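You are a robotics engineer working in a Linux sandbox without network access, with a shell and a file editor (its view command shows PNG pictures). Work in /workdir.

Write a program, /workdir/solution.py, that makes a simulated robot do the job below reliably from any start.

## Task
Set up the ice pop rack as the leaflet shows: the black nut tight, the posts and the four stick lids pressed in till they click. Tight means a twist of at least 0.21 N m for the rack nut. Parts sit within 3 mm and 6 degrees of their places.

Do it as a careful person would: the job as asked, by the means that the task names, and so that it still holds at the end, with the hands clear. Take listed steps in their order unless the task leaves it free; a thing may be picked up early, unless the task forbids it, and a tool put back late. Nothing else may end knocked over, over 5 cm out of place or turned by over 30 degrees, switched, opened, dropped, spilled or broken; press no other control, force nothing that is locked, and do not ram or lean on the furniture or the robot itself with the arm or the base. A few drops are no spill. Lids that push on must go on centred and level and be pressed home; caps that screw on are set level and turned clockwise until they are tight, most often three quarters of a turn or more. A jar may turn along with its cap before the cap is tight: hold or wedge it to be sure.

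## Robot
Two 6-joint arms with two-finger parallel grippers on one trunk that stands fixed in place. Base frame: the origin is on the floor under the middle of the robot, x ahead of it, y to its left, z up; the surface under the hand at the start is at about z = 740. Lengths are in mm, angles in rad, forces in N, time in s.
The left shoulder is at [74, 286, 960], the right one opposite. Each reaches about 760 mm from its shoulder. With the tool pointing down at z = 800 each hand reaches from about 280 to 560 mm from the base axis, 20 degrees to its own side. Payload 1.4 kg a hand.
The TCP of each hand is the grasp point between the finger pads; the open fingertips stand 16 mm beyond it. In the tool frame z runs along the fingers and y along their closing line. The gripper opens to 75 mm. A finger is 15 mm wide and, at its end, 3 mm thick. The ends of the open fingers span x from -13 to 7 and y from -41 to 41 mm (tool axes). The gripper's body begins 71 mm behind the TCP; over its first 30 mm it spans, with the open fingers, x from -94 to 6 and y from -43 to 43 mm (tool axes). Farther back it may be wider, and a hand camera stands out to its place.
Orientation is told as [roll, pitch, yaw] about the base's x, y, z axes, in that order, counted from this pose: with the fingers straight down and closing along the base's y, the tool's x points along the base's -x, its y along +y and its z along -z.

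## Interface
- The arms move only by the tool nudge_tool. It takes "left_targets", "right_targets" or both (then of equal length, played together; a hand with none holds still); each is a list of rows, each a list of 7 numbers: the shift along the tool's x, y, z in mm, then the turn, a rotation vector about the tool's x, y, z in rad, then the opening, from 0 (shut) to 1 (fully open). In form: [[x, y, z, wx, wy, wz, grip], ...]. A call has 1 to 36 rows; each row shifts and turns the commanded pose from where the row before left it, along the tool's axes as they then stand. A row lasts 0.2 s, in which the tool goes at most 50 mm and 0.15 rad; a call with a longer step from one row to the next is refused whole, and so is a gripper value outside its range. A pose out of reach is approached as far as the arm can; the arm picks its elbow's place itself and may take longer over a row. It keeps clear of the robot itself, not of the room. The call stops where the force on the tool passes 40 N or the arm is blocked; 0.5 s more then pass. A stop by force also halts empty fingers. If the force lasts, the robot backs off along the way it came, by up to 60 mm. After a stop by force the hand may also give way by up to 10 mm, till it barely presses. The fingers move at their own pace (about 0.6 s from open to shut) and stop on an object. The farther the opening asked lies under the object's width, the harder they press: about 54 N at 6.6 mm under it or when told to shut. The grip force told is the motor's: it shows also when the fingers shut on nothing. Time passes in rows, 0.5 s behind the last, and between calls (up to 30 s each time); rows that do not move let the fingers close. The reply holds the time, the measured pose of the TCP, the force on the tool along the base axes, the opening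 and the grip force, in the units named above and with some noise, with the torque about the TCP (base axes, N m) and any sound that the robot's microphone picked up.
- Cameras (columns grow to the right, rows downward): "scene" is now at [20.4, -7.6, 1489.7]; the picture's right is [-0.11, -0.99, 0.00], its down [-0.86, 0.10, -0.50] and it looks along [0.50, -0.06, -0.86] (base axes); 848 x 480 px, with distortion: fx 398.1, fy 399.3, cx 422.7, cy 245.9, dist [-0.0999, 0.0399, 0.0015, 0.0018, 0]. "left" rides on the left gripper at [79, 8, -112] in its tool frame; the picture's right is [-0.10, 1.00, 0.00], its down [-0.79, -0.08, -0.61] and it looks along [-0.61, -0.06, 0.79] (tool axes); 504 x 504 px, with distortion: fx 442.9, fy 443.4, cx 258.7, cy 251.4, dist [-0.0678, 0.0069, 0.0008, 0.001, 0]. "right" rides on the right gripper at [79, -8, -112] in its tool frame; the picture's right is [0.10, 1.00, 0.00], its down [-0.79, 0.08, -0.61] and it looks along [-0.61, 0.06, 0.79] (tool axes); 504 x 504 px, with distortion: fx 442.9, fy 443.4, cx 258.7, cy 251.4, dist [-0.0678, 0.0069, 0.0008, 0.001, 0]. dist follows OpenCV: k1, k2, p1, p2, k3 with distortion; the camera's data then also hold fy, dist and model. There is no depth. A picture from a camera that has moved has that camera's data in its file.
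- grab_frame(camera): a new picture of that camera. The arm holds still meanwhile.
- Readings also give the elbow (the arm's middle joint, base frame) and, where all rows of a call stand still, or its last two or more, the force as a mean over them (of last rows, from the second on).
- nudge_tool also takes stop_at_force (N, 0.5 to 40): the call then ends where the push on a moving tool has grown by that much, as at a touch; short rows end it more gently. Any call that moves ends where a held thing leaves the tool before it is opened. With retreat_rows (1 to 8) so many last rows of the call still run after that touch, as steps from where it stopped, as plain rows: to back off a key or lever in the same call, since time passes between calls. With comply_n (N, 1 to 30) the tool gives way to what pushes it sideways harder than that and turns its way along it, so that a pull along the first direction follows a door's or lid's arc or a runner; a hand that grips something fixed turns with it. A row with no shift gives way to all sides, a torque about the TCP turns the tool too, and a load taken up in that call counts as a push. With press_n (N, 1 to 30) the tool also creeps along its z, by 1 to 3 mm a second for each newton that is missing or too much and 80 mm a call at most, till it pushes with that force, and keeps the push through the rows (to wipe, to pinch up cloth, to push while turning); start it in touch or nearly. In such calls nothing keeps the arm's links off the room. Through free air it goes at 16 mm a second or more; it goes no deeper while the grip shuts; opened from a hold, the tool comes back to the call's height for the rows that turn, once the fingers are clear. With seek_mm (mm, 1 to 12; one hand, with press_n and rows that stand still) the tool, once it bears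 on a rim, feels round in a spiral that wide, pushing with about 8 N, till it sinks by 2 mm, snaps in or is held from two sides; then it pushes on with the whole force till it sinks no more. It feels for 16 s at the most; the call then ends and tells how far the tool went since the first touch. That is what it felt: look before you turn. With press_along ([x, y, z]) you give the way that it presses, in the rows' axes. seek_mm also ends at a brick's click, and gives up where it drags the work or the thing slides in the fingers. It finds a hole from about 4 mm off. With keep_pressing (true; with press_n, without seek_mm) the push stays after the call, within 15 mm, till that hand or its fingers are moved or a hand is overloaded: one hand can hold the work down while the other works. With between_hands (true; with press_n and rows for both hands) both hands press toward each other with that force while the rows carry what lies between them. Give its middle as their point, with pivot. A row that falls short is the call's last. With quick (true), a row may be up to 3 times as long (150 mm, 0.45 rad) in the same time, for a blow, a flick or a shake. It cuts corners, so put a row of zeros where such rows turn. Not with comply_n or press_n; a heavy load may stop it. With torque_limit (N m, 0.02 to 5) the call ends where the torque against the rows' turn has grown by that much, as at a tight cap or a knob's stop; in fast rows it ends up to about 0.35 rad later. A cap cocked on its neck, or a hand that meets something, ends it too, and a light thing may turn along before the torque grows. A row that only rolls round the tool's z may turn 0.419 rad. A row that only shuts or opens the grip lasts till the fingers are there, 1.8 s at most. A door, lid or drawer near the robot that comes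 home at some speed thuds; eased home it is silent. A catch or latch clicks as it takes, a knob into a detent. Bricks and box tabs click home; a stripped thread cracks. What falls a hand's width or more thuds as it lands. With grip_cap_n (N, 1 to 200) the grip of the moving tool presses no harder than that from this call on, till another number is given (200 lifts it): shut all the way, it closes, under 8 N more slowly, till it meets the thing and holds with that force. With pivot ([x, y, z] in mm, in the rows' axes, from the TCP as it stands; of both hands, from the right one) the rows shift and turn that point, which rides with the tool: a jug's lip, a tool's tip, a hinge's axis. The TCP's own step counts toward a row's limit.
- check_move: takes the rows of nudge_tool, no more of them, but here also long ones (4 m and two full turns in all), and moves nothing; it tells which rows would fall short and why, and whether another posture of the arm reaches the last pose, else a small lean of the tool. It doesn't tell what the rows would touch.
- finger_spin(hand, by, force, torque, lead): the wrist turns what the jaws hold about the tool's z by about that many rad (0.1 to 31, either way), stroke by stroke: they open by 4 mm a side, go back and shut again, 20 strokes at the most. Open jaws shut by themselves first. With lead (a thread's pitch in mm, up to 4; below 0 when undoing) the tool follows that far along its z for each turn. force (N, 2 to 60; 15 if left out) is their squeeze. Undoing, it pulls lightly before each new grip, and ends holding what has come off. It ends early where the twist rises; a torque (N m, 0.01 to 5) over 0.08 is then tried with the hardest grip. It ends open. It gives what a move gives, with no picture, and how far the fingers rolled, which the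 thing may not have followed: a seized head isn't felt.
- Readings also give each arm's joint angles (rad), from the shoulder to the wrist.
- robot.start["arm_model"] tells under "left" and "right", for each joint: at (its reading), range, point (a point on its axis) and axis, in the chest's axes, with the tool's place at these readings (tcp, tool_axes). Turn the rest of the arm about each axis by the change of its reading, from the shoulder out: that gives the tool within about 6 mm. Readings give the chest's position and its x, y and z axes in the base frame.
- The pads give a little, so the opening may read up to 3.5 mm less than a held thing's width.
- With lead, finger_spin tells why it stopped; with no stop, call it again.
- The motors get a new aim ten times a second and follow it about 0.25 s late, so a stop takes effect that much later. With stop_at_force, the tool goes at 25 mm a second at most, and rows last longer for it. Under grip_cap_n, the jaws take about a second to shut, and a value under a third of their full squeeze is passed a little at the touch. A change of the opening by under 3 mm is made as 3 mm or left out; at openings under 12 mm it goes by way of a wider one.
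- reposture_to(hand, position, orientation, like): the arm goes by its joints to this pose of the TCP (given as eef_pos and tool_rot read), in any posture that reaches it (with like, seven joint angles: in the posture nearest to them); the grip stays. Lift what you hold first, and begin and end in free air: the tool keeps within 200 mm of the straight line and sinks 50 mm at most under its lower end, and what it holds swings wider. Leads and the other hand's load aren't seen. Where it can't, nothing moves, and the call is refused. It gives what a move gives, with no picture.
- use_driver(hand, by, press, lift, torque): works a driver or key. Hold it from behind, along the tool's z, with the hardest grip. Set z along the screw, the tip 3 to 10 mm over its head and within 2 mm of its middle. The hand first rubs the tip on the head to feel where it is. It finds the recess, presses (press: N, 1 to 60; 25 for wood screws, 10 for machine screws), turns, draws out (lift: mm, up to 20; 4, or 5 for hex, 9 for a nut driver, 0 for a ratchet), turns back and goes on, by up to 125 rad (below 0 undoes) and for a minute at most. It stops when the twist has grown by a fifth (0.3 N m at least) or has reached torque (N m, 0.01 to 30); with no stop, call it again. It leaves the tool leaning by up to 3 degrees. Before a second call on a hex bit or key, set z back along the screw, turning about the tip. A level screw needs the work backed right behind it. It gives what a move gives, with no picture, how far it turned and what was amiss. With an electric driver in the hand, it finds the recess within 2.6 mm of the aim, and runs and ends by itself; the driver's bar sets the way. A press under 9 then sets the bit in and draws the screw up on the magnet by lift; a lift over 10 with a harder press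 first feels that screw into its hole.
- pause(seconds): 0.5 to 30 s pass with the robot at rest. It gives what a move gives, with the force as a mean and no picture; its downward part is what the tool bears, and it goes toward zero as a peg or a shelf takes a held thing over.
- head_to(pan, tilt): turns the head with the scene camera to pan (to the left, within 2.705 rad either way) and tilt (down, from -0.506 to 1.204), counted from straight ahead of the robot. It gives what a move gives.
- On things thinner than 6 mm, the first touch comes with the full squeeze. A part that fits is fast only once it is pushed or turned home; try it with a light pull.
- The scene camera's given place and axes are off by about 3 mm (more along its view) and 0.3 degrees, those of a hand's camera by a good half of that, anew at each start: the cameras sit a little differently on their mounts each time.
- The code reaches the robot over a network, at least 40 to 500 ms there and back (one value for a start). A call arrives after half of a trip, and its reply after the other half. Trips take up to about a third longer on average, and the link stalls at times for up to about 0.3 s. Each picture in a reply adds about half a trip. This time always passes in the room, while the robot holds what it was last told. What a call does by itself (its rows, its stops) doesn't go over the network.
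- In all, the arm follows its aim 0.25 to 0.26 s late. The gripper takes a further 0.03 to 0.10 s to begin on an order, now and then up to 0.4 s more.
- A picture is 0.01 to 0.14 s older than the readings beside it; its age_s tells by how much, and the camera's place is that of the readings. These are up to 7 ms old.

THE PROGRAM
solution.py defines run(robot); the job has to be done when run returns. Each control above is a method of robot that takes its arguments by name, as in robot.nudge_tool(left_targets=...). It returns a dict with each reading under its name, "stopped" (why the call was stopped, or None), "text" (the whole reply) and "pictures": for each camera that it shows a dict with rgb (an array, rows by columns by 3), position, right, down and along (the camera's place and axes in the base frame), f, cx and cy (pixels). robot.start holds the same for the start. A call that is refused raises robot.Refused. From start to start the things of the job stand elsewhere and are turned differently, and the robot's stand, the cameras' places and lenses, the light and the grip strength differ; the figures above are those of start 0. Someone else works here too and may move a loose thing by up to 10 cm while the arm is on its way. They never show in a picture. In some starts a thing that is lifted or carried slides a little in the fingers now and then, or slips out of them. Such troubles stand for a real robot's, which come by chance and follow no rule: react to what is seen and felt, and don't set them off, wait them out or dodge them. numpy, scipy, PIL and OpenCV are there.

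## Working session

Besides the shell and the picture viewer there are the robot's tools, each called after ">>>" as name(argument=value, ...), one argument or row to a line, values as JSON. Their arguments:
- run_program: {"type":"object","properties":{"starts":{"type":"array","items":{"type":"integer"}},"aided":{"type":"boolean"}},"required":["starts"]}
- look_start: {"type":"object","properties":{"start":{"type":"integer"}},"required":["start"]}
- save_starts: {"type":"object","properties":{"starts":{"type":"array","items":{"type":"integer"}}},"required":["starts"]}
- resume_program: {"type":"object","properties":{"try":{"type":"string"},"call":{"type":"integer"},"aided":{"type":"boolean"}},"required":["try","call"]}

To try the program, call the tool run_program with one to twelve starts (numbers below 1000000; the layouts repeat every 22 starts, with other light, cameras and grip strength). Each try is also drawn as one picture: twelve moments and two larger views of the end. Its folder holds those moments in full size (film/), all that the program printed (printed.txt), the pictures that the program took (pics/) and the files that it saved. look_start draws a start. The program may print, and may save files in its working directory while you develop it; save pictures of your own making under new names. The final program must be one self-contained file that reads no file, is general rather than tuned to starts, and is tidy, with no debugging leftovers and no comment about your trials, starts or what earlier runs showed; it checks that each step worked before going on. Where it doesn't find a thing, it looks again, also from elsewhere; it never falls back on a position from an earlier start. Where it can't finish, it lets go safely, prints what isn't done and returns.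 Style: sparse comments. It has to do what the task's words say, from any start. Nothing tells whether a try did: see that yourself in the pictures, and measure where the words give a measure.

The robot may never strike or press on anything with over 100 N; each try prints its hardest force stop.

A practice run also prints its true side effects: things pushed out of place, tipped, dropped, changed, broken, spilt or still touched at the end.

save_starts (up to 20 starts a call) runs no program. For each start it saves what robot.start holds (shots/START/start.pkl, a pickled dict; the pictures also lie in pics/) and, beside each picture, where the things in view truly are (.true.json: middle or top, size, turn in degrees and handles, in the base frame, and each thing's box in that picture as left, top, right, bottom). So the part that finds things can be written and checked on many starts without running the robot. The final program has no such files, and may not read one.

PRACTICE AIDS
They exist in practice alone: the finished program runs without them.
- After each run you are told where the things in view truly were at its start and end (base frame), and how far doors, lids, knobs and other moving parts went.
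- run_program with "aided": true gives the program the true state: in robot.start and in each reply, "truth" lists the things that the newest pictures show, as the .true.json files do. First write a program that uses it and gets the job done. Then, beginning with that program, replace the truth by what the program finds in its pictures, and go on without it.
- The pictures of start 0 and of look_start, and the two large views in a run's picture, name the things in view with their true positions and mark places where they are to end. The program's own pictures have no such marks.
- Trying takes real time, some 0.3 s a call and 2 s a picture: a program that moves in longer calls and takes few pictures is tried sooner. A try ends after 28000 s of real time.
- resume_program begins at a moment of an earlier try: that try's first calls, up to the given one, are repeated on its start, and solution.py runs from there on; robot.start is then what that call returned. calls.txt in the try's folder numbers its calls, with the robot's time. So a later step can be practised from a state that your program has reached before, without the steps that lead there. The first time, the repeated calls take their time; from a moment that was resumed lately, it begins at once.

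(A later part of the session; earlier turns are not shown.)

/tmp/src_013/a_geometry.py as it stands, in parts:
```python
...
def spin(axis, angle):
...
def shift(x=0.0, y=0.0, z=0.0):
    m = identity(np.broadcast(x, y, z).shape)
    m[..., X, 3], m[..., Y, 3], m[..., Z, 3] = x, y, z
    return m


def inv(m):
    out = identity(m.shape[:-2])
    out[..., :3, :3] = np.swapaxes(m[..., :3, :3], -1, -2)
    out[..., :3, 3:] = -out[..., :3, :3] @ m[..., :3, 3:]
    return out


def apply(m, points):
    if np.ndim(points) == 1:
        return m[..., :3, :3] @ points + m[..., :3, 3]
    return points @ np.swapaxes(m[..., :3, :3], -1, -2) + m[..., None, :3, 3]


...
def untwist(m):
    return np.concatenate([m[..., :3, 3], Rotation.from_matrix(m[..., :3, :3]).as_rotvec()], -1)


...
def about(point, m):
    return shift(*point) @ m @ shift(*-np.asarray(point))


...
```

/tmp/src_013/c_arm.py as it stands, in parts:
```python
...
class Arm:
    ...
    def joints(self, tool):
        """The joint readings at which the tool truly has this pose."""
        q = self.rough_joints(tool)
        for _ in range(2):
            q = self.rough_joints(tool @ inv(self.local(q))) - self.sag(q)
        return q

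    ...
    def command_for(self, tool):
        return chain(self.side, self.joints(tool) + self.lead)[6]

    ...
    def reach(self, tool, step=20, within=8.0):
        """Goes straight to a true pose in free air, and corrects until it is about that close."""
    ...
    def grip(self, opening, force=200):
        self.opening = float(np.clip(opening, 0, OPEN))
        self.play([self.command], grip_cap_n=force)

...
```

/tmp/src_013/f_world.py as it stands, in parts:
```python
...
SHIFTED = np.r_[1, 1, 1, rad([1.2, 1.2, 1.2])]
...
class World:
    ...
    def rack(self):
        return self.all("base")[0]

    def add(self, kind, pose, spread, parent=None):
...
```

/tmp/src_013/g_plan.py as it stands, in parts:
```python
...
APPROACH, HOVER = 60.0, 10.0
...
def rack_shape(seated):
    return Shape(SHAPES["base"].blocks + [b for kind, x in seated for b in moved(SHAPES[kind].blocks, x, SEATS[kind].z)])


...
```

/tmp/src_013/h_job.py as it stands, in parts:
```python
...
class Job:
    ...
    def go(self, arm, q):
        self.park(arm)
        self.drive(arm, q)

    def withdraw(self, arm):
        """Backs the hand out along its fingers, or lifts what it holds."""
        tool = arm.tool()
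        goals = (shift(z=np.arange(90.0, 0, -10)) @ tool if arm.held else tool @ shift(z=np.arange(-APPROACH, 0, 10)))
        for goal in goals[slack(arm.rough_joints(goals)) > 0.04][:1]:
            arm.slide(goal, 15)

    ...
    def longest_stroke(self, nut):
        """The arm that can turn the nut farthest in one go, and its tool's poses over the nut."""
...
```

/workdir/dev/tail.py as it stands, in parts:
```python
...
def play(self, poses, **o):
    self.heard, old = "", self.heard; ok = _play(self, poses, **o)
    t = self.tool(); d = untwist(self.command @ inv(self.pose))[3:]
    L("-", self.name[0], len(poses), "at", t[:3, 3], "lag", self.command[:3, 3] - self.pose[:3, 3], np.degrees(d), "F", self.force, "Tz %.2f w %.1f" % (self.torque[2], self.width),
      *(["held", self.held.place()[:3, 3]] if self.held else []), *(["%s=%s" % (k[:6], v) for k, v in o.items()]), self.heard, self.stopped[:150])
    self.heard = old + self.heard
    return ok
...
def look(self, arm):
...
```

```bash
cd /workdir; cat src/h_job.py; cat dev/tail.py dev/build.sh
```

```text
# ---------------------------------------------------------------- the job

BOARDS = ("base", "mold board", "lid board", "plate")
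WHOLE_TABLE = np.transpose(lattice(np.arange(200.0, 760, 40), np.arange(-660.0, 640, 40), [TABLE + 10]))
TOUCH, HARDEST = 10, 35
NUT_LEAD, NUT_TWIST = 1.25, 0.3


def vantages(arm, space, rng):
    """Random free postures in which the camera looks down, and the camera's poses."""
    q = rng.uniform([-0.9, -0.5, 0.6, -0.6, 0.5, -1.9], [1.1, 1.1, 2.5, 1.45, 2.64, 1.9], (5000, 6))
    eyes = arm.frames(q)[:, 6] @ arm.eye()
    keep = (eyes[:, Z, :3] @ [0, -0.15, 1] < -0.65) & (eyes[:, Z, 3] > 900)
    keep[keep] = space.gap(arm.balls(q[keep], hand_balls(OPEN)), 25) > 25
    return q[keep], eyes[keep]


def sight(arm, eyes, points, space):
    """How well each camera pose shows each point, from 0 to 1."""
    local = apply(inv(eyes), points)
    seen = lookup(clear_pixels(arm, OPEN, 22), project(arm.lens, local))
    e, p = np.nonzero(seen)
    seen[e, p] = space.in_sight(points[p], eyes[e, :3, 3])
    distance = norm(local, axis=-1)
    steepness = (eyes[:, None, Z, 3] - points[:, Z]) / distance
    return seen * np.minimum(330 / distance, 1) * np.clip(2.5 * steepness - 1, 0, 1)


def pecks(kind):
    """Small offsets at which a part feels for an opening."""
    k = np.arange(10)
    radius, turn = 1.2 * np.sqrt(k), rad(0.45 if kind == "plate" else 1.5) * ((k + 1) // 2) * (-1) ** k
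    return shift(radius * np.cos(2.4 * k), radius * np.sin(2.4 * k)) @ spin(Z, turn * (not is_round(kind)))


class Job:
    def __init__(self, robot):
        self.world = World(robot)
        self.seated, self.taboo, self.searches = [], [], {}

    # ------------------------------------------------------------ moving

    def drive(self, arm, q):
        if not arm.held:
            arm.opening = OPEN
        route = self.world.space().route(arm, q, arm.hand(), self.world.rng)
        if route is None:
            raise Setback(f"the {arm.name} arm finds no free way")
        if not arm.travel(route):
            raise Setback(f"the {arm.name} arm was stopped: {arm.stopped}")

    def park(self, but=None):
        for arm in self.world.arms:
            if arm is not but and norm(arm.q - PARKED) > 0.3:
                self.drive(arm, PARKED)

    def go(self, arm, q):
        self.park(arm)
        self.drive(arm, q)

    def withdraw(self, arm):
        """Backs the hand out along its fingers, or lifts what it holds."""
        tool = arm.tool()
        goals = (shift(z=np.arange(90.0, 0, -10)) @ tool if arm.held else tool @ shift(z=np.arange(-APPROACH, 0, 10)))
        for goal in goals[slack(arm.rough_joints(goals)) > 0.04][:1]:
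            arm.slide(goal, 15)

    # ------------------------------------------------------------ finding

    def scan(self, points, count):
        """Takes the pictures that show the points best."""
        world = self.world
        points = points[np.hypot(points[:, X] - 60, np.abs(points[:, Y]) - 300) < 690]
        free = world.space(least=TABLE + 115)
        scene = world.space() if world.things else Space(robot_heights())
        pools = [vantages(arm, free, world.rng) for arm in world.arms]
        shown = [sight(arm, eyes, points, scene) for arm, (_, eyes) in zip(world.arms, pools)]
        middle = (np.abs(points[:, X] - 440) < 130) & (np.abs(points[:, Y] + 50) < 230)
        need, chosen, views = np.ones(len(points)), ([], []), []
        for k in range(count):
            gains = [s @ need for s in shown]
            if k < 2 and not world.things:
                gains = [s @ (need * middle) * (k == a) for a, s in enumerate(shown)]
            a = np.argmax([gain.max() for gain in gains])
            chosen[a].append(pools[a][0][gains[a].argmax()])
            need *= 1 - np.minimum(1.2 * shown[a][gains[a].argmax()], 0.85)
        for arm, postures in zip(world.arms, chosen):
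            while postures:
                self.go(arm, postures.pop(0))
                views.append(world.look(arm))
                postures.sort(key=lambda q: norm(q - arm.q))
        return views

    def survey(self):
        world, views = self.world, []
        for count in (12, 8, 8):
            views += self.scan(WHOLE_TABLE, count)
            world.find("base", views)
            if world.things:
                break
        else:
            raise Setback("the base was not found")
        for kind in BOARDS[1:]:
            world.find(kind, views)
        world.digest(views, [thing for thing in world.things if thing.kind in BOARDS])
        for kind in (*list(TINTS)[1:], "post"):
            world.find(kind, views)
        world.map_scenery(views)

    def wanted(self, kind):
        return COUNTS.get(kind, 1) - sum(seated == kind for seated, _ in self.seated)

    def search(self, kind, rounds):
        """Looks for missing things of a kind, first near where one was lost and then all over the table."""
        world = self.world
        while len(world.all(kind)) < self.wanted(kind) and self.searches.get(kind, 0) < rounds:
            done = self.searches[kind] = self.searches.get(kind, 0) + 1
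            points, count = WHOLE_TABLE, 10
            if kind in world.lost and done < 3:
                points, count = points[norm((points - world.lost[kind])[:, :2], axis=1) < 140 * done], 2 * done
            world.find(kind, self.scan(points, count))
        if len(world.all(kind)) >= self.wanted(kind):
            self.searches[kind] = 0

    # ------------------------------------------------------------ handling

    def inspect(self, arm):
        """Looks at the part in the hand and at what lies around."""
        thing = arm.held
        self.world.look(arm)
        if not arm.held or arm.width < arm.held_width - 5:
            raise Setback(f"the {thing.kind} is no longer in the hand")

    def pick(self, plan):
        world, arm, thing, planned = self.world, plan.arm, plan.thing, plan.tool()
        self.go(arm, arm.joints(planned @ shift(z=-APPROACH)))
        world.confirm(world.look(arm), thing)
        distance, angle = apart(planned, plan.tool())
        if thing not in world.things or distance > 8 or angle > rad(10):
            raise Setback(f"the {thing.kind} lies otherwise than expected")
        tool, space, width = plan.tool(), world.space([thing]), plan.width + 12 * (plan.skew > 0)
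        gaps = [space.gap(arm.balls(arm.joints(tool), hand_balls(width + play)), 0) for play in (7, 18)]
        if gaps[0] < -2:
            raise Setback(f"something stands too close to the {thing.kind}")
        opening = max(width + (14 if gaps[1] > min(gaps[0] - 1, 2) else 7), 12)
        self.taboo.append((arm, tool))
        arm.grip(opening)
        arm.reach(tool @ shift(z=-APPROACH), 10, 3.5)
        arm.reach(tool @ shift(z=-20), 10, 1.8)
        arm.slide(tool, 5, stop_at_force=TOUCH)
        if apart(arm.tool(), tool)[0] > 4:
            raise Setback(f"the fingers do not get round the {thing.kind}")
        arm.grip(0)
        if not -5 < arm.width - plan.width < 3:
            arm.grip(opening)
            world.lose(thing)
            raise Setback(f"the fingers missed the {thing.kind}")
        self.taboo.pop()
        lift = HOVER if plan.berths[0].holds(thing) else plan.lift()
        world.attach(arm, thing, plan.grasp)
        arm.slide(shift(z=lift) @ arm.tool(), 12)
        self.inspect(arm)

    def put(self, plan):
        """Takes the held part to its next berth; True if that is its seat."""
        arm, thing = plan.arm, plan.thing
        berth, final = plan.berth_for()
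        if not berth.holds(thing):
            if plan.berths[0].holds(thing):
                self.withdraw(arm)
            self.go(arm, arm.joints(shift(z=berth.hover) @ berth.pose @ inv(thing.pose)))
        self.taboo.append((arm, berth.pose @ inv(thing.pose)))
        arm.heard = ""
        self.lower(arm, berth, final and thing.kind in CLICKING)
        self.taboo.pop()
        arm.relax()
        arm.grip(max(plan.width + 8, 12))
        sunk = SEATS[thing.kind].drop * (berth.host is self.world.rack) * (thing.kind != "nut")
        self.world.detach(arm, shift(z=-sunk) @ berth.pose, berth.host)
        self.withdraw(arm)
        return final

    def lower(self, arm, berth, click):
        """Feeds the held part into a berth, opening by opening."""
        thing = arm.held

        def over(height):
            return shift(z=height) @ berth.pose @ peck @ inv(thing.pose)

        def height():
            return thing.middle()[Z] - apply(berth.pose, thing.shape.middle)[Z]

        for gate in berth.gates:
            peck = np.eye(4)
            if height() > gate + HOVER + 15:
                arm.slide(over(gate + HOVER), 5, stop_at_force=TOUCH)
            for _ in range(3 * (height() > gate + 5)):
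                self.inspect(arm)
                distance, angle = apart(arm.tool(), over(gate + HOVER))
                if distance < 6 and angle < rad(3):
                    break
                arm.reach(over(gate + HOVER), 12, 2)
            for k, peck in enumerate(pecks(thing.kind)):
                if k in (1, 5):
                    self.inspect(arm)
                arm.reach(over(gate + 3), 8, 1.2)
                arm.slide(over(max(gate - 7, -2)), 4, stop_at_force=TOUCH)
                if height() < gate - 2.5 or not berth.host:
                    break
                arm.relax()
            else:
                raise Setback(f"the {thing.kind} does not go in")
            if berth.host:
                self.world.loosen(berth.host, BUMPED)
        if height() > 1 and gate > 5:
            arm.slide(over(-1), 5, stop_at_force=TOUCH)
        if height() > berth.stall:
            raise Setback(f"the {thing.kind} sticks on its way in")
        if click and not self.press(arm):
            raise Setback(f"the {thing.kind} does not click")

    def press(self, arm):
        """Pushes straight down, harder and harder, until it clicks."""
        start = arm.tool()
        for _ in range(12):
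            if "snap" in arm.heard or arm.force[Z] > HARDEST - 3 or apart(start, arm.tool())[0] > 14:
                break
            more = np.r_[0.5 * arm.force[:2], -min(7, HARDEST - arm.force[Z])]
            aim = solve(arm.side, arm.command) + arm.yielding(arm.q, more)
            if not arm.play(paced(straight(arm.command, chain(arm.side, aim)[6]), 6)):
                break
        arm.relax()
        return "snap" in arm.heard

    def set_down(self, arm):
        """Lays whatever the hand holds on a free place of the table."""
        thing, space = arm.held, self.world.space()
        turns, pitches = lattice(np.arange(12) * np.pi / 6, rad(np.arange(-80, 41, 10)))
        tools = spin(Z, turns) @ spin(Y, pitches) @ DOWN
        middles, balls = apply(tools @ thing.pose, thing.shape.middle), carry(tools, arm.hand())
        rises = 2 - (balls[..., Z] - balls[..., 3]).min(-1)
        tools = shift(-middles[:, X], -middles[:, Y], rises) @ tools
        spots = free_spots(self.world, space, thing.shape.radius + 10)
        spots = spots[np.argsort(norm(spots - thing.middle(), axis=1))[:40]]
        tools = (shift(*spots.T)[:, None] @ tools).reshape(-1, 4, 4)
        costs = rate(arm, space, tools, arm.width, 40) + np.tile(middles[:, Z] + rises, len(spots)) / 5
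        if np.isfinite(costs.min(initial=np.inf)):
            self.go(arm, arm.joints(shift(z=40) @ tools[costs.argmin()]))
            arm.slide(tools[costs.argmin()], 5, stop_at_force=TOUCH)
        self.let_go(arm)

    def let_go(self, arm):
        self.world.lose(arm.held)
        arm.grip(arm.width + 14)

    def recover(self):
        """Brings the hands back into free air, empty."""
        for arm in self.world.arms:
            if arm.held and arm.width < arm.held_width - 5:
                self.let_go(arm)
            if arm.held:
                self.withdraw(arm)
                self.set_down(arm)
            if self.world.space().gap(arm.balls(arm.q, hand_balls(OPEN)), 3) < 25:
                self.withdraw(arm)

    def hop(self, plan):
        self.pick(plan)
        try:
            return self.put(plan)
        except Setback:
            if not plan.arm.held or plan.arm.width < plan.arm.held_width - 5:
                raise
            self.withdraw(plan.arm)
            self.inspect(plan.arm)
            return self.put(plan)

    # ------------------------------------------------------------ the nut

    def longest_stroke(self, nut):
        """The arm that can turn the nut farthest in one go, and its tool's poses over the nut."""
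        space, turns, strokes = self.world.space([nut]), -np.arange(0, 4 * np.pi, 0.035), []
        for arm in self.world.arms:
            for pitch in rad([0, -15, -25, -35, -45, -55]):
                poses = pinch(turns, 15, pitch, 7)
                free = rate(arm, space, self.world.rack.pose @ shift(z=96) @ poses, 29, 0, 17) < 0.9
                edges = np.flatnonzero(np.diff(np.r_[0, free, 0]))
                strokes += [(min(0.035 * (b - a), 3) + 1.5 * pitch, arm, poses[a:b]) for a, b in edges.reshape(-1, 2)]
        if not strokes:
            raise Setback("the nut is out of reach")
        return max(strokes, key=lambda stroke: stroke[0])[1:]

    def screw(self, nut):
        """Turns the nut down the stud stroke by stroke, and makes it tight."""
        world, (arm, poses), seat = self.world, self.longest_stroke(nut), SEATS["nut"].z

        def tools(poses, lower=0.0):
            return world.rack.pose @ shift(z=height - lower) @ poses

        def nearest():
            return apart(arm.tool(), tools(poses))[1].argmin()

        def turn(poses, lower, **options):
            return arm.play([arm.command_for(tool) for tool in tools(poses, lower)], **options)

        height = nut.pose[Z, 3] - world.rack.pose[Z, 3]
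        self.go(arm, arm.joints(tools(poses[0]) @ shift(z=-APPROACH)))
        world.look(arm)
        arm.grip(46)
        for _ in range(int(70 / (0.035 * len(poses))) + 3):
            arm.reach(tools(poses[0]), 12, 2)
            arm.grip(0, 8)
            free = turn(poses[3::4], 1.5, torque_limit=0.15)
            k = nearest()
            height = max(height - NUT_LEAD * 0.035 * k / (2 * np.pi), seat)
            arm.grip(46)
            turn(poses[max(k - 2, 0)::-4], 0)
            if not free and self.tighten(arm, tools(poses[0], 2.5)):
                break
        self.withdraw(arm)
        world.reset(nut, world.rack.pose @ shift(z=height), ROUGHLY, world.rack)
        return arm

    def tighten(self, arm, tool):
        """Turns the nut slowly in a firm grip; True if the twist rose to its mark."""
        arm.reach(shift(z=2.5) @ tool, 12, 2)
        arm.grip(0)
        axis = apply(self.world.rack.pose, np.zeros(3))
        turns = [about(axis, spin(Z, -angle)) @ tool for angle in np.arange(36) * 0.012]
        tight = not arm.play([arm.command_for(turned) for turned in turns], torque_limit=NUT_TWIST)
        arm.grip(46)
        return tight

    # ------------------------------------------------------------ the leaflet's steps

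    def open_seats(self, kind):
        return [x for x in SEATS[kind].xs if (kind, x) not in self.seated]

    def plan(self, thing, x, aside=False):
        rack, kind = self.world.rack, thing.kind
        spare = [seat_berth(rack, kind, at, 2 if at == x else 3) for at in self.open_seats(kind) if at != x or kind in CLICKING]
        spare = [berth for berth in spare if not self.world.in_the_way(thing.shape, berth.pose, thing)]
        return Plan(self.world, thing, self.taboo).solve(seat_berth(rack, kind, x), spare, aside)

    def put_aside(self, things):
        """Moves the first of the parts that can be moved to a free place; True if there was one."""
        for thing in things:
            plan = self.plan(thing, SEATS[thing.kind].xs[0], True)
            if np.isfinite(plan.cost):
                self.hop(plan)
                return True
        return False

    def cramped(self):
        """The parts that can be fetched well now, but not once the rack is full."""
        near = [thing for thing in self.world.things if thing.kind in TINTS and thing.kind != "post"
                and norm(thing.middle() - self.world.rack.middle()) < 330]
        return [thing for thing in near if Plan(self.world, thing, [], True).picks.min()
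                > max(6, Plan(self.world, thing, []).picks.min() + 3)]

    def make_room(self):
        world = self.world
        for _ in range(6):
            if not self.put_aside(world.in_the_way(SHAPES["base"], world.rack.pose, None) or self.cramped()):
                break

    def choose(self, kind):
        """The next part and seat: a part that is in a seat already, else the best part for the worst seat."""
        things, seats = self.world.all(kind), self.open_seats(kind)
        for x in seats:
            for thing in things:
                if seat_berth(self.world.rack, kind, x).holds(thing):
                    return thing, x
        if len(things) == len(seats) == 1:
            return things[0], seats[0]
        best = {x: min((self.plan(thing, x).cost, k) for k, thing in enumerate(things)) for x in seats}
        x = max(seats, key=best.get)
        return things[best[x][1]], x

    def fetch(self, thing, x):
        """Takes a part to its seat, by as many hops as it needs."""
        world, goal = self.world, seat_berth(self.world.rack, thing.kind, x)
        for _ in range(8):
            if thing not in world.things:
                break
            blockers = world.in_the_way(thing.shape, goal.pose, thing)
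            if thing.kind == "plate":
                blockers += world.in_the_way(thing.shape, thing.pose, thing)
            if self.put_aside(blockers):
                continue
            plan = self.plan(thing, x)
            if np.isfinite(plan.cost):
                if self.hop(plan):
                    return plan.arm
            elif not self.put_aside(world.neighbours(thing)):
                break
        raise Setback(f"the {thing.kind} cannot be brought to its place")

    def install(self, kind):
        world = self.world
        for other in (*BOARDS[1:], *TINTS):
            self.search(other, 5 if other == kind else 2)
        if not world.all(kind):
            raise Setback(f"a {kind} was not found")
        thing, x = self.choose(kind)
        if kind != "nut" or not seat_berth(world.rack, kind, x).holds(thing):
            arm = self.fetch(thing, x)
        if kind == "nut":
            arm = self.screw(thing)
        world.look(arm)
        miss = offset(thing.shape, world.rack.pose @ shift(x, 0, SEATS[kind].z), thing.pose)
        if thing not in world.things or norm(miss[:3]) > 3.5 or lean(thing.pose) > rad(6):
            raise Setback(f"the {kind} does not sit right")
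        self.seated.append((kind, x))
        world.forget(thing)
        world.rack.shape = world.shapes["base"] = rack_shape(self.seated)

    def persist(self, step, *args):
        """Tries a step again after each setback, a number of times."""
        for attempts_left in range(9, -1, -1):
            try:
                self.recover()
                return step(*args)
            except Setback:
                if not attempts_left:
                    raise

    def work(self):
        self.survey()
        self.persist(self.make_room)
        for kind, seat in SEATS.items():
            for _ in seat.xs:
                self.persist(self.install, kind)

    def leave(self):
        self.recover()
        self.park()


def run(robot):
    job = Job(robot)
    try:
        job.work()
    except (Setback, robot.Refused) as reason:
        undone = [kind for kind in SEATS for _ in job.open_seats(kind)]
        print(f"Not done: {', '.join(undone)} ({reason}).")
    try:
        job.persist(job.leave)
    except (Setback, robot.Refused) as reason:
        print(f"The arms are not parked ({reason}).")


# ================= development only =================
import os, pickle, time, traceback
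np.set_printoptions(suppress=True, linewidth=200, precision=1)
_S = dict(calls=0, t=0.0, looks=0, depth=0)
_F = open("log.txt", "w", buffering=1)
def L(*a): print("%3d %5.1f" % (_S["calls"], _S["t"]), "  " * _S["depth"], *a, file=_F)
def _name(a):
    if isinstance(a, Thing): return "%s%s l%.0f" % (a.kind, a.middle(), np.degrees(lean(a.place())))
    if isinstance(a, Arm): return a.name
    if isinstance(a, Plan): return "%s %s w%.0f pitch%.0f skew%d cost%.1f" % (_name(a.thing), a.arm.name, a.width, np.degrees(np.arccos(-a.grasp[2, 2])), a.skew, a.cost)
    if isinstance(a, Berth): return "%s%s l%.0f" % (a.host.kind if a.host else "table", a.pose[:3, 3], np.degrees(lean(a.pose)))
    if isinstance(a, np.ndarray): return str(a.shape)
    return str(a)[:40]
def _wrap(cls, name):
    f = getattr(cls, name)
    def g(self, *a, **k):
        L("%s.%s" % (cls.__name__[0], name), *map(_name, a)); _S["depth"] += 1
        try: return f(self, *a, **k)
        except Setback as e:
            if not hasattr(e, "told"): e.told = 1; L("!! SETBACK", e)
            raise
        finally: _S["depth"] -= 1
    setattr(cls, name, g)
for _n in "survey scan pick put lower press set_down let_go screw tighten install make_room leave".split(): _wrap(Job, _n)
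_wrap(World, "lose")
class _Robot:
    def __init__(s, r): s.r, s.start, s.Refused = r, r.start, r.Refused
    def __getattr__(s, n):
        def call(**k):
            _S["calls"] += 1; r = getattr(s.r, n)(**k); _S["t"] = r.get("time", 0); _S["reply"] = r
            if "truth" in r: _S["truth"] = r["truth"]
            return r
        return call
_play = Arm.play
def play(self, poses, **o):
    self.heard, old = "", self.heard; ok = _play(self, poses, **o)
    t = self.tool(); d = untwist(self.command @ inv(self.pose))[3:]
    L("-", self.name[0], len(poses), "at", t[:3, 3], "lag", self.command[:3, 3] - self.pose[:3, 3], np.degrees(d), "F", self.force, "Tz %.2f w %.1f" % (self.torque[2], self.width),
      *(["held", self.held.place()[:3, 3]] if self.held else []), *(["%s=%s" % (k[:6], v) for k, v in o.items()]), self.heard, self.stopped[:150])
    self.heard = old + self.heard
    return ok
Arm.play = play
_look, _regain = World.look, World.regain
def regain(self, view, thing, old):
    p = thing.middle(); r = _regain(self, view, thing, old)
    if r: L("  regained", thing.kind, thing.middle() - p, "was %.2f" % old.score)
    else: _S["bad"].append("%s %.2f/%.2f" % (thing.kind, old.score, old.share))
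    return r
def look(self, arm):
    t0 = time.process_time(); _S["bad"] = []; before = {t: inv(arm.tool()) @ t.place() for t in self.things}
    v = _look(self, arm); _S["looks"] += 1; im = np.array(_S["reply"]["pictures"][arm.name]["rgb"])[:400].copy()
    for t in self.things:
        if t.holder in (None, arm):
            o, _ = v.outline(t.shape, t.place(), self.in_front(v, t.shape, t.place(), t), 150)
            for p in v.pixels(apply(t.place(), o.points)): cv2.circle(im, tuple(np.int32(p * 8)), 5, (255, 0, 0) if t in v.used else (0, 0, 255), -1, cv2.LINE_AA, 3)
    os.makedirs("ov", exist_ok=True); cv2.putText(im, str(_S["calls"]), (5, 392), 0, 0.8, (255, 255, 0), 2)
    cv2.imwrite("ov/%04d.jpg" % _S["calls"], im[..., ::-1], [cv2.IMWRITE_JPEG_QUALITY, 88])
    L("look %.1fs" % (time.process_time() - t0), *["%s %.2f d%.1f;" % (t.kind, s, norm(apply(before[t], t.shape.middle) - apply(inv(arm.tool()), t.middle()))) for t, s in v.used.items()], *(["BAD", *_S["bad"]] if _S["bad"] else []))
    return v
World.look, World.regain = look, regain
_ARM = "error anchor command lead opening lens lens_mount lens_offsets held_width".split()
def _save(job):
    w = job.world
    pickle.dump(dict(arms=[{k: getattr(a, k) for k in _ARM} for a in w.arms], cov=w.covariance, scenery=np.float16(w.scenery - 740), seated=job.seated, lost=w.lost,
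                     things=[(t.kind, t.pose, t.slot) for t in w.things]), open("state_%04d.pkl" % _S["calls"], "wb"))
    L("STATE", [(k, x) for k, x in job.seated][-1:], "cpu %.0f" % time.process_time())
def _load(robot, path):
    st = pickle.load(open(path, "rb")); robot.start = {**robot.start, "pictures": {n: a["lens"] for n, a in zip(("left", "right"), st["arms"])}}
    job = Job(robot); w = job.world
    for a, d in zip(w.arms, st["arms"]): a.__dict__.update(d)
    w.covariance, w.scenery, job.seated, w.lost = st["cov"], np.float32(st["scenery"]) + 740, st["seated"], st["lost"]
    w.shapes["base"] = rack_shape(job.seated); w.things = [Thing(k, w.shapes[k], p, s) for k, p, s in st["things"]]
    return job
_install, _survey = Job.install, Job.survey
def install(self, kind):
    _install(self, kind); _save(self)
def survey(self):
    _survey(self)
    for t in self.world.things: L("found", _name(t))
    _save(self)
Job.install, Job.survey = install, survey
_run = run
def run(robot):
    robot = _Robot(robot)
    try:
        if RESUME:
            _S["calls"] = int(RESUME[-8:-4]); job = _load(robot, RESUME)
            try: resumed(job)
            except Setback as e: print("Not done", e)
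            job.persist(job.leave)
        else: _run(robot)
    except Exception:
        L(traceback.format_exc()); print(traceback.format_exc()[-200:])
    L("END cpu %.0f looks %d" % (time.process_time(), _S["looks"]))
def resumed(job):
    job.persist(job.make_room) if not job.seated else 0
    for kind in SEATS:
        for _ in job.open_seats(kind): job.persist(job.install, kind)
RESUME = None
cd /workdir; cat src/[a-z]_*.py $@ > solution.py; python -c "import solution" ; wc -l solution.py; date
```

```bash
cd /workdir; cat dev/held.py; python dev/held.py 013_start1 013_start2 2>&1 | cut -c1-220 | head -70; cat dev/m1.py
```

```text
import sys,re
for d in sys.argv[1:]:
    print("==",d); cur=None; out=[]
    for l in open(f"/workdir/runs/{d}/log.txt"):
        m=re.search(r"J.pick (\D+)\[.*\] l(\d+) (\w+) (w\d+ pitch\d+ skew\d)",l)
        if m:
            if cur: print(cur[1]," ".join(out))
            cur=(m[1],f"{l.split()[0]} {m[1]} l{m[2]} {m[3][0]} {m[4]}"); out=[]; held=False; continue
        if not cur: continue
        if " - " in l:
            held="held" in l
            if held and not out: out.append("w"+re.search(r" w ([\d.]+)",l)[1])
        if " look " in l and held:
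            ms=re.findall(cur[0]+r" ([\d.]+) d([\d.]+)",l)
            out.append("|".join(x[1] for x in ms) or "-")
        if "SETBACK" in l: out.append("!"+l.split("SETBACK")[1].strip()[-22:])
        if "snap" in l: out.append("SNAP")
    print(cur[1]," ".join(out))
== 013_start1
26 post l0 l w18 pitch40 skew0 w16.5 1.5|0.2 1.2 0.4 !t sticks on its way in 0.2 0.2 0.1
68 post l0 r w18 pitch10 skew0 w16.6 0.7 SNAP
93 post l0 l w18 pitch10 skew0 w16.6 1.3 0.2 SNAP
122 plate l0 l w23 pitch25 skew0 w20.8 0.6
148 nut l0 l w29 pitch20 skew0 w28.9 0.8 0.2 0.2
246 round mold l0 r w40 pitch20 skew0 w38.7 0.6|1.3 0.3
266 round mold l0 l w40 pitch30 skew0 w38.5 0.6
288 flat mold l0 l w47 pitch40 skew0 w45.1 1.9|1.6
308 flat mold l0 l w30 pitch30 skew0 w29.1 0.9 0.7
331 round lid l109 r w14 pitch60 skew0 w12.4 1.8 - -
354 round lid l0 r w14 pitch20 skew0 w12.6 1.5 0.4 SNAP
383 round lid l110 r w6 pitch90 skew0 w5.0 0.5 0.1
401 round lid l110 r w14 pitch60 skew0 w12.3 0.4 0.3 0.3
425 round lid l0 r w14 pitch10 skew0 w12.4 0.2 0.1 SNAP
454 flat lid l107 r w10 pitch90 skew0 w8.8 1.2 0.1
472 flat lid l108 r w18 pitch80 skew0 w15.6 2.0 0.2
491 flat lid l0 r w6 pitch30 skew0 w7.0 0.4 0.1 0.4 SNAP
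524 flat lid l106 r w10 pitch140 skew0 w8.8 0.6 0.1
542 flat lid l108 r w18 pitch80 skew0 w15.8 1.8 !s now the measured one
560 flat lid l107 r w10 pitch120 skew0 w8.8 0.9 0.1
578 flat lid l108 r w18 pitch80 skew0 w15.6 1.4 0.3 !d sticks on its way in 0.2 0.3
603 flat lid l0 r w6 pitch10 skew0 w7.0 1.2 0.2 0.3 SNAP
== 013_start2
26 post l0 l w18 pitch40 skew0 w16.9 0.9|1.6 0.7 0.2
49 post l0 r w18 pitch10 skew0 w16.6 1.1 SNAP
73 post l0 l w18 pitch10 skew0 w16.6 1.2 0.2 SNAP
99 plate l0 r w23 pitch25 skew0 w20.6 1.0 0.5 1.3
122 nut l0 l w29 pitch20 skew0 !therwise than expected
125 nut l0 l w29 pitch20 skew0 w28.6 0.8 0.2
227 round mold l0 r w40 pitch20 skew0 w38.2 0.6 0.4
245 round mold l0 r w40 pitch10 skew0 w38.8 1.5 0.5
265 flat mold l0 r w47 pitch40 skew0 w45.0 1.3|0.7 1.2
285 flat mold l0 l w47 pitch40 skew0 w45.0 2.3 1.0
312 round lid l71 r w14 pitch10 skew0 w12.4 1.4 0.3 0.1
335 round lid l0 l w14 pitch20 skew0 w12.7 1.4 0.1 SNAP
365 round lid l110 r w14 pitch70 skew0 w12.4 3.1 1.1 0.8
387 round lid l0 r w14 pitch10 skew0 w12.6 1.3 0.1 SNAP
415 flat lid l106 r w10 pitch70 skew0 w8.9 0.3|0.7 !s now the measured one
430 flat lid l106 r w18 pitch70 skew0 w15.5 1.8|1.7 1.1|1.2
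446 flat lid l0 r w18 pitch20 skew0 w15.6 0.7|6.0 1.6 1.3 !lat lid does not click 1.2 3.3 1.3 SNAP
497 flat lid l107 r w10 pitch140 skew0 w8.8 0.5 0.3
514 flat lid l108 r w18 pitch80 skew0 w15.5 0.7 0.1
532 flat lid l0 r w18 pitch10 skew0 w15.6 7.1 1.3 3.1 !lat lid does not click 3.0 1.6 0.5 SNAP
# kinematic mock: exercises the job logic without vision
from p1 import *
import types
class Mock:
    class Refused(Exception): pass
    def __init__(s,st):
        s.start=st; s.r={k:v for k,v in st.items() if k!='pictures'}; s.t=0; s.calls=0; s.turned=0; s.gap=(1e9,); s.press=0
        s.pose={n:Arm(s,n).pose for n in('left','right')}
    def nudge_tool(s,left_targets=None,right_targets=None,**k):
        n='left' if left_targets else 'right'; rows=np.array(left_targets or right_targets); a=s.job.world.arms[n=='right']; r=s.r
        assert len(rows)<=36 and norm(rows[:,:3],axis=1).max()<=50 and norm(rows[:,3:6],axis=1).max()<=.15,rows
        for row in rows:
            s.pose[n]=s.pose[n]@twist(row[:6]); q=solve(a.side,s.pose[n])
            if slack(q)<-.03: print('LIMIT',n,q,[f.name for f in traceback.extract_stack()[-6:-2]])
        P=s.pose[n]; r[n+'_eef_pos']=P[:3,3]; r[n+'_tool_rot']=Rotation.from_matrix(P[:3,:3]@DOWN[:3,:3]).as_euler('xyz')
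        r[n+'_grip_width']=rows[-1,6]*75 or s.width-1.2; r['stopped']=None; r['text']=''; r[n+'_ft_force']=[0,0,0]
        if 'press' in [f.name for f in traceback.extract_stack()]: r['text']='heard: snap'
        if 'torque_limit' in k:
            s.turned+=norm(rows[:,3:6],axis=1).sum()
            if s.turned>38.5: r['stopped']='torque'
        s.t+=.2*len(rows)+.8; s.calls+=1
        return r
import traceback
def look(self,arm):
    self.robot.t+=.4; self.robot.looks+=1; return types.SimpleNamespace(used={t:.9 for t in self.things})
World.look=look
_pick=Job.pick; _put=Job.put; _drive=Job.drive;_rec=Job.install
def pick(self,plan):
    self.world.robot.width=plan.width; OUT.append('%s %s%s%.0f'%(plan.thing.kind.replace('round ','r').replace('flat ','f'),plan.arm.name[0].upper(),'~'*int(plan.skew>0),np.degrees(np.arccos(-plan.grasp[2,2])))); _pick(self,plan)
def install(self,kind):
    try: _rec(self,kind)
    except Setback as e: OUT.append('!!'+str(e)); raise
Job.pick=pick; Job.install=install
if __name__=='__main__':
  for s in map(int,sys.argv[1:]):
    w=world(s); m=Mock(w.robot.start); m.looks=0; job=m.job=Job(m); w.robot=m; job.world=w; OUT=[]; t0=time.time()
    for a in w.arms: a.robot=m
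    job.survey=lambda:None
    try: job.work(); job.leave()
    except Setback as e: OUT.append('FAIL '+str(e))
    print(s,'cpu %.0f sim %.0f calls %d looks %d'%(time.time()-t0,m.t,m.calls,m.looks),', '.join(OUT),flush=True)
```

```bash
cd /workdir; for s in 1 2 3; do echo == $s; grep -n -B7 -A9 "J.tighten" runs/013_start$s/log.txt | cut -c1-260; done; ls runs/013_start1 | head -30
```

```text
== 1
282-234 482.7      - r 23 at [429.3 -49.  858.8] lag [ 0.1 -0.5 -1.2] [-0.   0.1  0.2] F [-1.6 -0.5  0. ] Tz -0.01 w 46.4  
283-235 484.0      - r 3 at [427.6 -49.5 855.2] lag [ 0.4 -0.1  0.4] [-0.1  0.2  0.4] F [-1.4 -0.3 -0.6] Tz -0.01 w 46.4  
284-236 484.9      - r 1 at [427.9 -49.3 855.8] lag [0.3 0.2 1.2] [-0.3  0.2  0.4] F [-0.7 -1.2 -0.2] Tz 0.04 w 46.4  
285-237 487.1      - r 1 at [428.1 -49.1 855.9] lag [0.1 0.  1. ] [ 0.1 -0.2  0.2] F [-2.4 -1.7  0.9] Tz -0.01 w 29.4 grip_c=8  
286-238 493.4      - r 23 at [424.9 -44.3 855.8] lag [0. 0. 0.] [0. 0. 0.] F [1.5 0.2 1.5] Tz -0.02 w 29.2 torque=0.15  stopped in row 23 (right hand): the torque grew by the amount asked; the commanded pose is now the measured one
287-239 494.6      - r 1 at [424.8 -44.4 855.7] lag [0.1 0.1 0.1] [ 0.1 -0.1 -0.1] F [1.1 0.5 0.7] Tz 0.00 w 46.4 grip_c=200  
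288-240 499.9      - r 23 at [427.6 -49.1 858.4] lag [ 0.6  0.4 -0.6] [ 0.1  0.2 -0.3] F [-0.8 -0.2 -0.4] Tz -0.02 w 46.4  
289:240 499.9      J.tighten right (4, 4)
290-241 500.9        - r 1 at [427.7 -48.5 855.9] lag [ 0.8 -0.2  0.2] [ 0.4  0.2 -0.7] F [0.5 0.2 0.5] Tz 0.03 w 46.4  
291-242 502.0        - r 1 at [427.9 -48.7 854.7] lag [0.6 0.  1.4] [ 0.1  0.  -0.4] F [-2.2  0.2  0.8] Tz -0.02 w 28.8 grip_c=200  
292-243 503.4        - r 36 at [427.6 -48.7 854.3] lag [0. 0. 0.] [0. 0. 0.] F [0.6 1.8 1.2] Tz 0.01 w 28.8 torque=0.3  stopped in row 3 (right hand): the torque grew by the amount asked; the commanded pose is now the measured one
293-244 504.5        - r 1 at [427.5 -48.5 854.3] lag [ 0.1 -0.2  0. ] [0. 0. 0.] F [-1.1  0.2 -0.1] Tz -0.01 w 45.8 grip_c=200  
294-245 506.4      - r 6 at [437.6 -61.5 912.8] lag [-0.3  0.1 -0.4] [ 0.1 -0.   0.1] F [-0.5 -0.3 -0.4] Tz 0.01 w 45.8  
295-246   0.0    look 0.4s base 0.79 d0.8; mold board 0.69 d0.8; round mold 0.79 d1.1; round mold 0.85 d1.7; nut 0.76 d1.5;
296-246   0.0  STATE [('nut', 0.0)] cpu 49
297-246   0.0  J.install round mold
298-246   0.0    J.pick round mold[297.2 162.8 784.4] l0 right w40 pitch20 skew0 cost0.1
== 2
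245-196 432.5      - r 1 at [418.3 -47.4 855.9] lag [-1.3  0.6 -2.3] [ 0.1 -0.1 -0.2] F [ 0.8 -0.1  0.1] Tz 0.03 w 45.8 grip_c=200  
246-197 438.6      - r 27 at [420.6 -49.1 857.5] lag [-1.  -1.5 -2.8] [-0.4  0.1  0.1] F [0.6 0.6 1. ] Tz -0.01 w 45.8  
247-198 439.9      - r 3 at [420.  -50.7 856.3] lag [-0.5 -1.  -2.4] [-0.2  0.1  0.4] F [-0.2 -0.3  0. ] Tz 0.00 w 45.8  
248-199 441.9      - r 1 at [420.6 -50.5 856.2] lag [-1.1 -1.2 -2.3] [-0.1 -0.1 -0. ] F [0.1 0.3 0.7] Tz 0.01 w 28.7 grip_c=8  
249-200 444.1      - r 27 at [419.8 -49.7 856. ] lag [0. 0. 0.] [0. 0. 0.] F [-0.4 -0.6 -0.3] Tz -0.08 w 28.7 torque=0.15  stopped in row 6 (right hand): the torque grew by the amount asked; the commanded pose is now the measured one
250-201 445.1      - r 1 at [420.4 -49.6 855.8] lag [-0.6 -0.1  0.1] [-0.2  0.1 -0.3] F [-0.9  0.   0.1] Tz -0.01 w 45.7 grip_c=200  
251-202 446.8      - r 5 at [419.9 -51.1 854.7] lag [ 0.2 -0.3 -0.4] [-0.1  0.1 -0.1] F [-2.1 -0.7 -0.3] Tz -0.01 w 45.7  
252:202 446.8      J.tighten right (4, 4)
253-203 448.1        - r 3 at [420.6 -50.8 856.7] lag [ 0.2  0.3 -0.4] [-0.   0.2 -0.1] F [-2.2 -1.5 -0.7] Tz 0.00 w 45.7  
254-204 449.1        - r 1 at [420.8 -50.8 856.1] lag [-0.   0.3  0.2] [-0.1  0.3 -0.2] F [ 0.4 -0.5 -0.6] Tz -0.04 w 28.6 grip_c=200  
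255-205 457.1        - r 36 at [420.4 -50.4 855.5] lag [-0.3 -0.2 -1.7] [ 0.3  0.2 -2.3] F [ 0.5 -1.   3.4] Tz 0.29 w 28.4 torque=0.3  
256-206 458.1        - r 1 at [420.  -50.7 853.6] lag [0.1 0.1 0.2] [ 0.2  0.2 -0.6] F [0.  0.  0.1] Tz -0.01 w 46.4 grip_c=200  
257-207 461.4      - r 13 at [419.9 -49.9 856. ] lag [ 0.9 -0.4  0.8] [-0.3  0.   0. ] F [0.7 1.1 0.3] Tz -0.01 w 46.4  
258-208 462.3      - r 1 at [420.9 -50.2 857.2] lag [ 0.5 -0.4  0.3] [-0.3 -0.3 -0.2] F [-0.6 -1.3  0.1] Tz -0.03 w 46.4  
259-209 464.4      - r 1 at [421.2 -50.6 857.1] lag [0.2 0.  0.4] [ 0.2  0.1 -0.3] F [-1.4 -1.2  0.6] Tz 0.04 w 28.8 grip_c=8  
260-210 465.9      - r 27 at [420.  -49.9 856.2] lag [0. 0. 0.] [0. 0. 0.] F [-0.9 -1.1 -0.3] Tz -0.03 w 29.8 torque=0.15  stopped in row 3 (right hand): the torque grew by the amount asked; the commanded pose is now the measured one
261-211 467.0      - r 1 at [420.  -49.6 856.3] lag [ 0.  -0.3 -0.1] [-0.1  0.1 -0.1] F [ 0.3 -0.2 -0.5] Tz -0.01 w 45.6 grip_c=200  
262-212 468.1      - r 2 at [421.6 -50.7 857.6] lag [-0.5  0.  -0.7] [-0.2  0.2 -0.3] F [ 0.3  0.3 -0.6] Tz -0.01 w 45.6  
263:212 468.1      J.tighten right (4, 4)
264-213 469.3        - r 3 at [420.1 -50.3 856.8] lag [-0.   0.  -0.8] [0.1 0.3 0. ] F [-0.8 -0.2  1.3] Tz -0.04 w 45.6  
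265-214 470.4        - r 1 at [420.3 -49.9 856.9] lag [-0.2 -0.4 -0.9] [ 0.   0.3 -0. ] F [0.9 1.  1.2] Tz -0.02 w 28.1 grip_c=200  
266-215 478.7        - r 36 at [421.  -51.3 855.8] lag [-1.1  0.4 -2.4] [ 0.3  0.9 -3.3] F [-1.5 -0.3  5.4] Tz 0.53 w 28.2 torque=0.3  
267-216 479.9        - r 1 at [420.8 -50.8 853.4] lag [-0.9 -0.1 -0. ] [ 0.3  0.4 -0.6] F [-1.2 -1.1 -0.6] Tz 0.02 w 46.1 grip_c=200  
268-217 483.2      - r 13 at [420.2 -48.9 857.1] lag [-0.4 -1.5 -0.5] [-0.2  0.1 -0.1] F [0.5 0.2 0.4] Tz 0.02 w 46.1  
269-218 484.0      - r 1 at [421.  -50.6 856.9] lag [-0.8 -1.2 -0.7] [-0.2 -0.2  0.2] F [ 1.7  1.1 -0.2] Tz -0.01 w 46.1  
270-219 486.1      - r 1 at [421.2 -50.9 856.6] lag [-1.  -0.9 -0.5] [-0.2  0.2 -0.1] F [ 0.5  0.3 -0.1] Tz 0.01 w 29.3 grip_c=8  
271-220 487.2      - r 27 at [420.3 -50.4 856.5] lag [0. 0. 0.] [0. 0. 0.] F [-1.2 -0.5  0.6] Tz -0.04 w 29.6 torque=0.15  stopped in row 2 (right hand): the torque grew by the amount asked; the commanded pose is now the measured one
272-221 488.2      - r 1 at [421.3 -50.  857. ] lag [-1.1 -0.3 -0.5] [0.1 0.1 0. ] F [-0.2 -0.3 -0.2] Tz -0.02 w 45.6 grip_c=200  
273-222 489.1      - r 1 at [420.7 -50.9 857. ] lag [-0.9 -0.5 -1.1] [-0.  -0.1 -0.1] F [-0.8  0.3  0.7] Tz -0.02 w 45.6  
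274:222 489.1      J.tighten right (4, 4)
275-223 490.7        - r 1 at [420.5 -50.2 857.1] lag [-0.7 -1.2 -1.2] [-0.  -0.  -0.5] F [-2.2 -1.7  0.1] Tz 0.04 w 28.7 grip_c=200  
276-224 493.4        - r 36 at [420.5 -50.4 856.9] lag [0. 0. 0.] [0. 0. 0.] F [-0.7 -0.3 -0.6] Tz 0.02 w 28.7 torque=0.3  stopped in row 6 (right hand): the torque grew by the amount asked; the commanded pose is now the measured one
277-225 494.4        - r 1 at [420.5 -50.3 857. ] lag [ 0.  -0.1 -0.1] [0. 0. 0.] F [ 0.1 -0.1  0.8] Tz -0.01 w 45.7 grip_c=200  
278-226 496.3      - r 6 at [431.2 -60.1 913.2] lag [-0.2 -0.2  0.8] [-0.1 -0.1 -0. ] F [-1.4 -0.4 -0.4] Tz -0.01 w 45.7  
279-227   0.0    look 0.4s base 0.63 d2.0; mold board 0.73 d2.5; round mold 0.74 d1.8; nut 0.73 d2.4;
280-227   0.0  STATE [('nut', 0.0)] cpu 48
281-227   0.0  J.install round mold
282-227   0.0    J.pick round mold[293.  178.1 784.4] l0 right w40 pitch20 skew0 cost0.1
283-228 503.3      - r 12 at [283.8 156.6 887.2] lag [ 0.  -0.1  0.1] [ 0.2 -0.4 -0.4] F [-1.8 -3.6 -0.3] Tz 0.06 w 74.6  
== 3
250-204 484.3      - r 29 at [361.4 -50.3 856.6] lag [-0.4  3.5 -1.9] [-0.1 -0.6 -1. ] F [-0.3  0.7  1.3] Tz 0.06 w 29.2 torque=0.15  
251-205 485.6      - r 1 at [362. -50. 856.] lag [-1.   3.2 -1.3] [-0.3 -0.4 -0.8] F [ 0.8  0.5 -0.5] Tz 0.01 w 46.4 grip_c=200  
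252-206 492.3      - r 29 at [362.2 -51.1 857. ] lag [-1.8  4.3 -0.9] [-0.  -0.3  0.1] F [-0.2  0.5 -0.3] Tz -0.01 w 46.4  
253-207 494.6      - r 1 at [362.1 -51.2 857.2] lag [-1.7  4.4 -1.1] [ 0.1 -0.3 -0.2] F [-0.6 -1.  -0.2] Tz -0.02 w 29.2 grip_c=8  
254-208 499.1      - r 29 at [363.3 -49.6 856.2] lag [0. 0. 0.] [0. 0. 0.] F [-0.7  1.1 -0.1] Tz 0.03 w 28.6 torque=0.15  stopped in row 15 (right hand): the torque grew by the amount asked; the commanded pose is now the measured one
255-209 500.4      - r 1 at [363.5 -49.8 856.2] lag [-0.2  0.2  0. ] [-0.  -0.  -0.3] F [-0.3  0.1  0.9] Tz -0.02 w 45.8 grip_c=200  
256-210 504.0      - r 14 at [358.9 -46.7 855. ] lag [0.4 0.4 1. ] [ 0.5 -0.1 -0.2] F [ 1.2  1.6 -0.5] Tz -0.04 w 45.8  
257:210 504.0      J.tighten right (4, 4)
258-211 505.4        - r 3 at [362.2 -51.3 858.2] lag [-0.5  1.2 -0.1] [0.2 0.2 0.1] F [1.6 0.3 0.2] Tz -0.04 w 45.8  
259-212 506.5        - r 1 at [361.7 -50.4 857.9] lag [-0.9  1.1 -1. ] [-0.1  0.3 -0. ] F [-0.3 -0.9 -0.5] Tz 0.00 w 45.8  
260-213 508.3        - r 1 at [360.9 -50.1 856.9] lag [-0.1  0.8  0. ] [ 0.1 -0.1 -0.3] F [-1.5 -1.8 -0.7] Tz 0.06 w 28.6 grip_c=200  
261-214 515.4        - r 36 at [361.3 -50.2 856.8] lag [0. 0. 0.] [0. 0. 0.] F [-1.9 -0.8  1.6] Tz 0.05 w 28.6 torque=0.3  stopped in row 23 (right hand): the torque grew by the amount asked; the commanded pose is now the measured one
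262-215 516.7        - r 1 at [361.3 -49.9 856.5] lag [ 0.  -0.3  0.3] [ 0.  -0.   0.1] F [0.4 0.7 0. ] Tz 0.03 w 45.6 grip_c=200  
263-216 518.8      - r 6 at [361. -49. 913.] lag [-0.2  0.4  2.6] [ 0.   0.1 -0.1] F [0.3 0.4 0.2] Tz -0.02 w 45.6  
264-217   0.0    look 0.3s base 0.84 d0.8; nut 0.71 d0.6; BAD flat mold 0.46/0.84
265-217   0.0  STATE [('nut', 0.0)] cpu 52
266-217   0.0  J.install round mold
calls.txt
film
film.png
log.txt
ov
pics
printed.txt
solution.py
state_0026.pkl
state_0093.pkl
state_0122.pkl
state_0148.pkl
state_0246.pkl
state_0266.pkl
state_0288.pkl
state_0308.pkl
state_0331.pkl
state_0383.pkl
state_0454.pkl
state_0524.pkl
state_0633.pkl
```

```bash
cd /workdir; cat > dev/x_nut.py <<'EOF'

RESUME = "/workdir/runs/013_start1/state_0246.pkl"
def resumed(job):
    w = job.world
    job.seated.pop(); w.rack.shape = w.shapes["base"] = rack_shape(job.seated)
    nut = w.add("nut", w.rack.pose @ shift(z=93), SHIFTED, w.rack)
    arm, poses = job.longest_stroke(nut)
    tool = w.rack.pose @ shift(z=93) @ poses[len(poses) // 2]
    job.go(arm, arm.joints(tool @ shift(z=-APPROACH))); w.look(arm)
    tool = w.rack.pose @ shift(z=93) @ poses[len(poses) // 2]
    arm.grip(46); arm.reach(tool, 12, 1.5); arm.grip(0)
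    axis = apply(w.rack.pose, np.zeros(3)); t0 = arm.tool(); cur = 0.0
    for a in [*np.arange(0.02, 0.2, 0.02), *np.arange(0.25, 0.75, 0.1), *np.arange(0.6, -0.62, -0.06)]:
        rows = [arm.command_for(about(axis, spin(Z, x)) @ shift(z=-1.5) @ tool) for x in (0.5 * (cur + a), a)]; cur = a
        arm.play(rows)
        print("cmd %.2f real %.3f Tz %.2f F %s w %.1f %s" % (a, untwist(arm.tool() @ inv(t0))[5], arm.torque[2], arm.force, arm.width, arm.heard))
        if arm.torque[2] > 0.75: break
    arm.grip(46); job.withdraw(arm); w.look(arm)
    job.leave = lambda: None
EOF
sh dev/build.sh dev/tail.py dev/x_nut.py
```

```text
2129 solution.py
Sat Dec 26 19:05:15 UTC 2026
```

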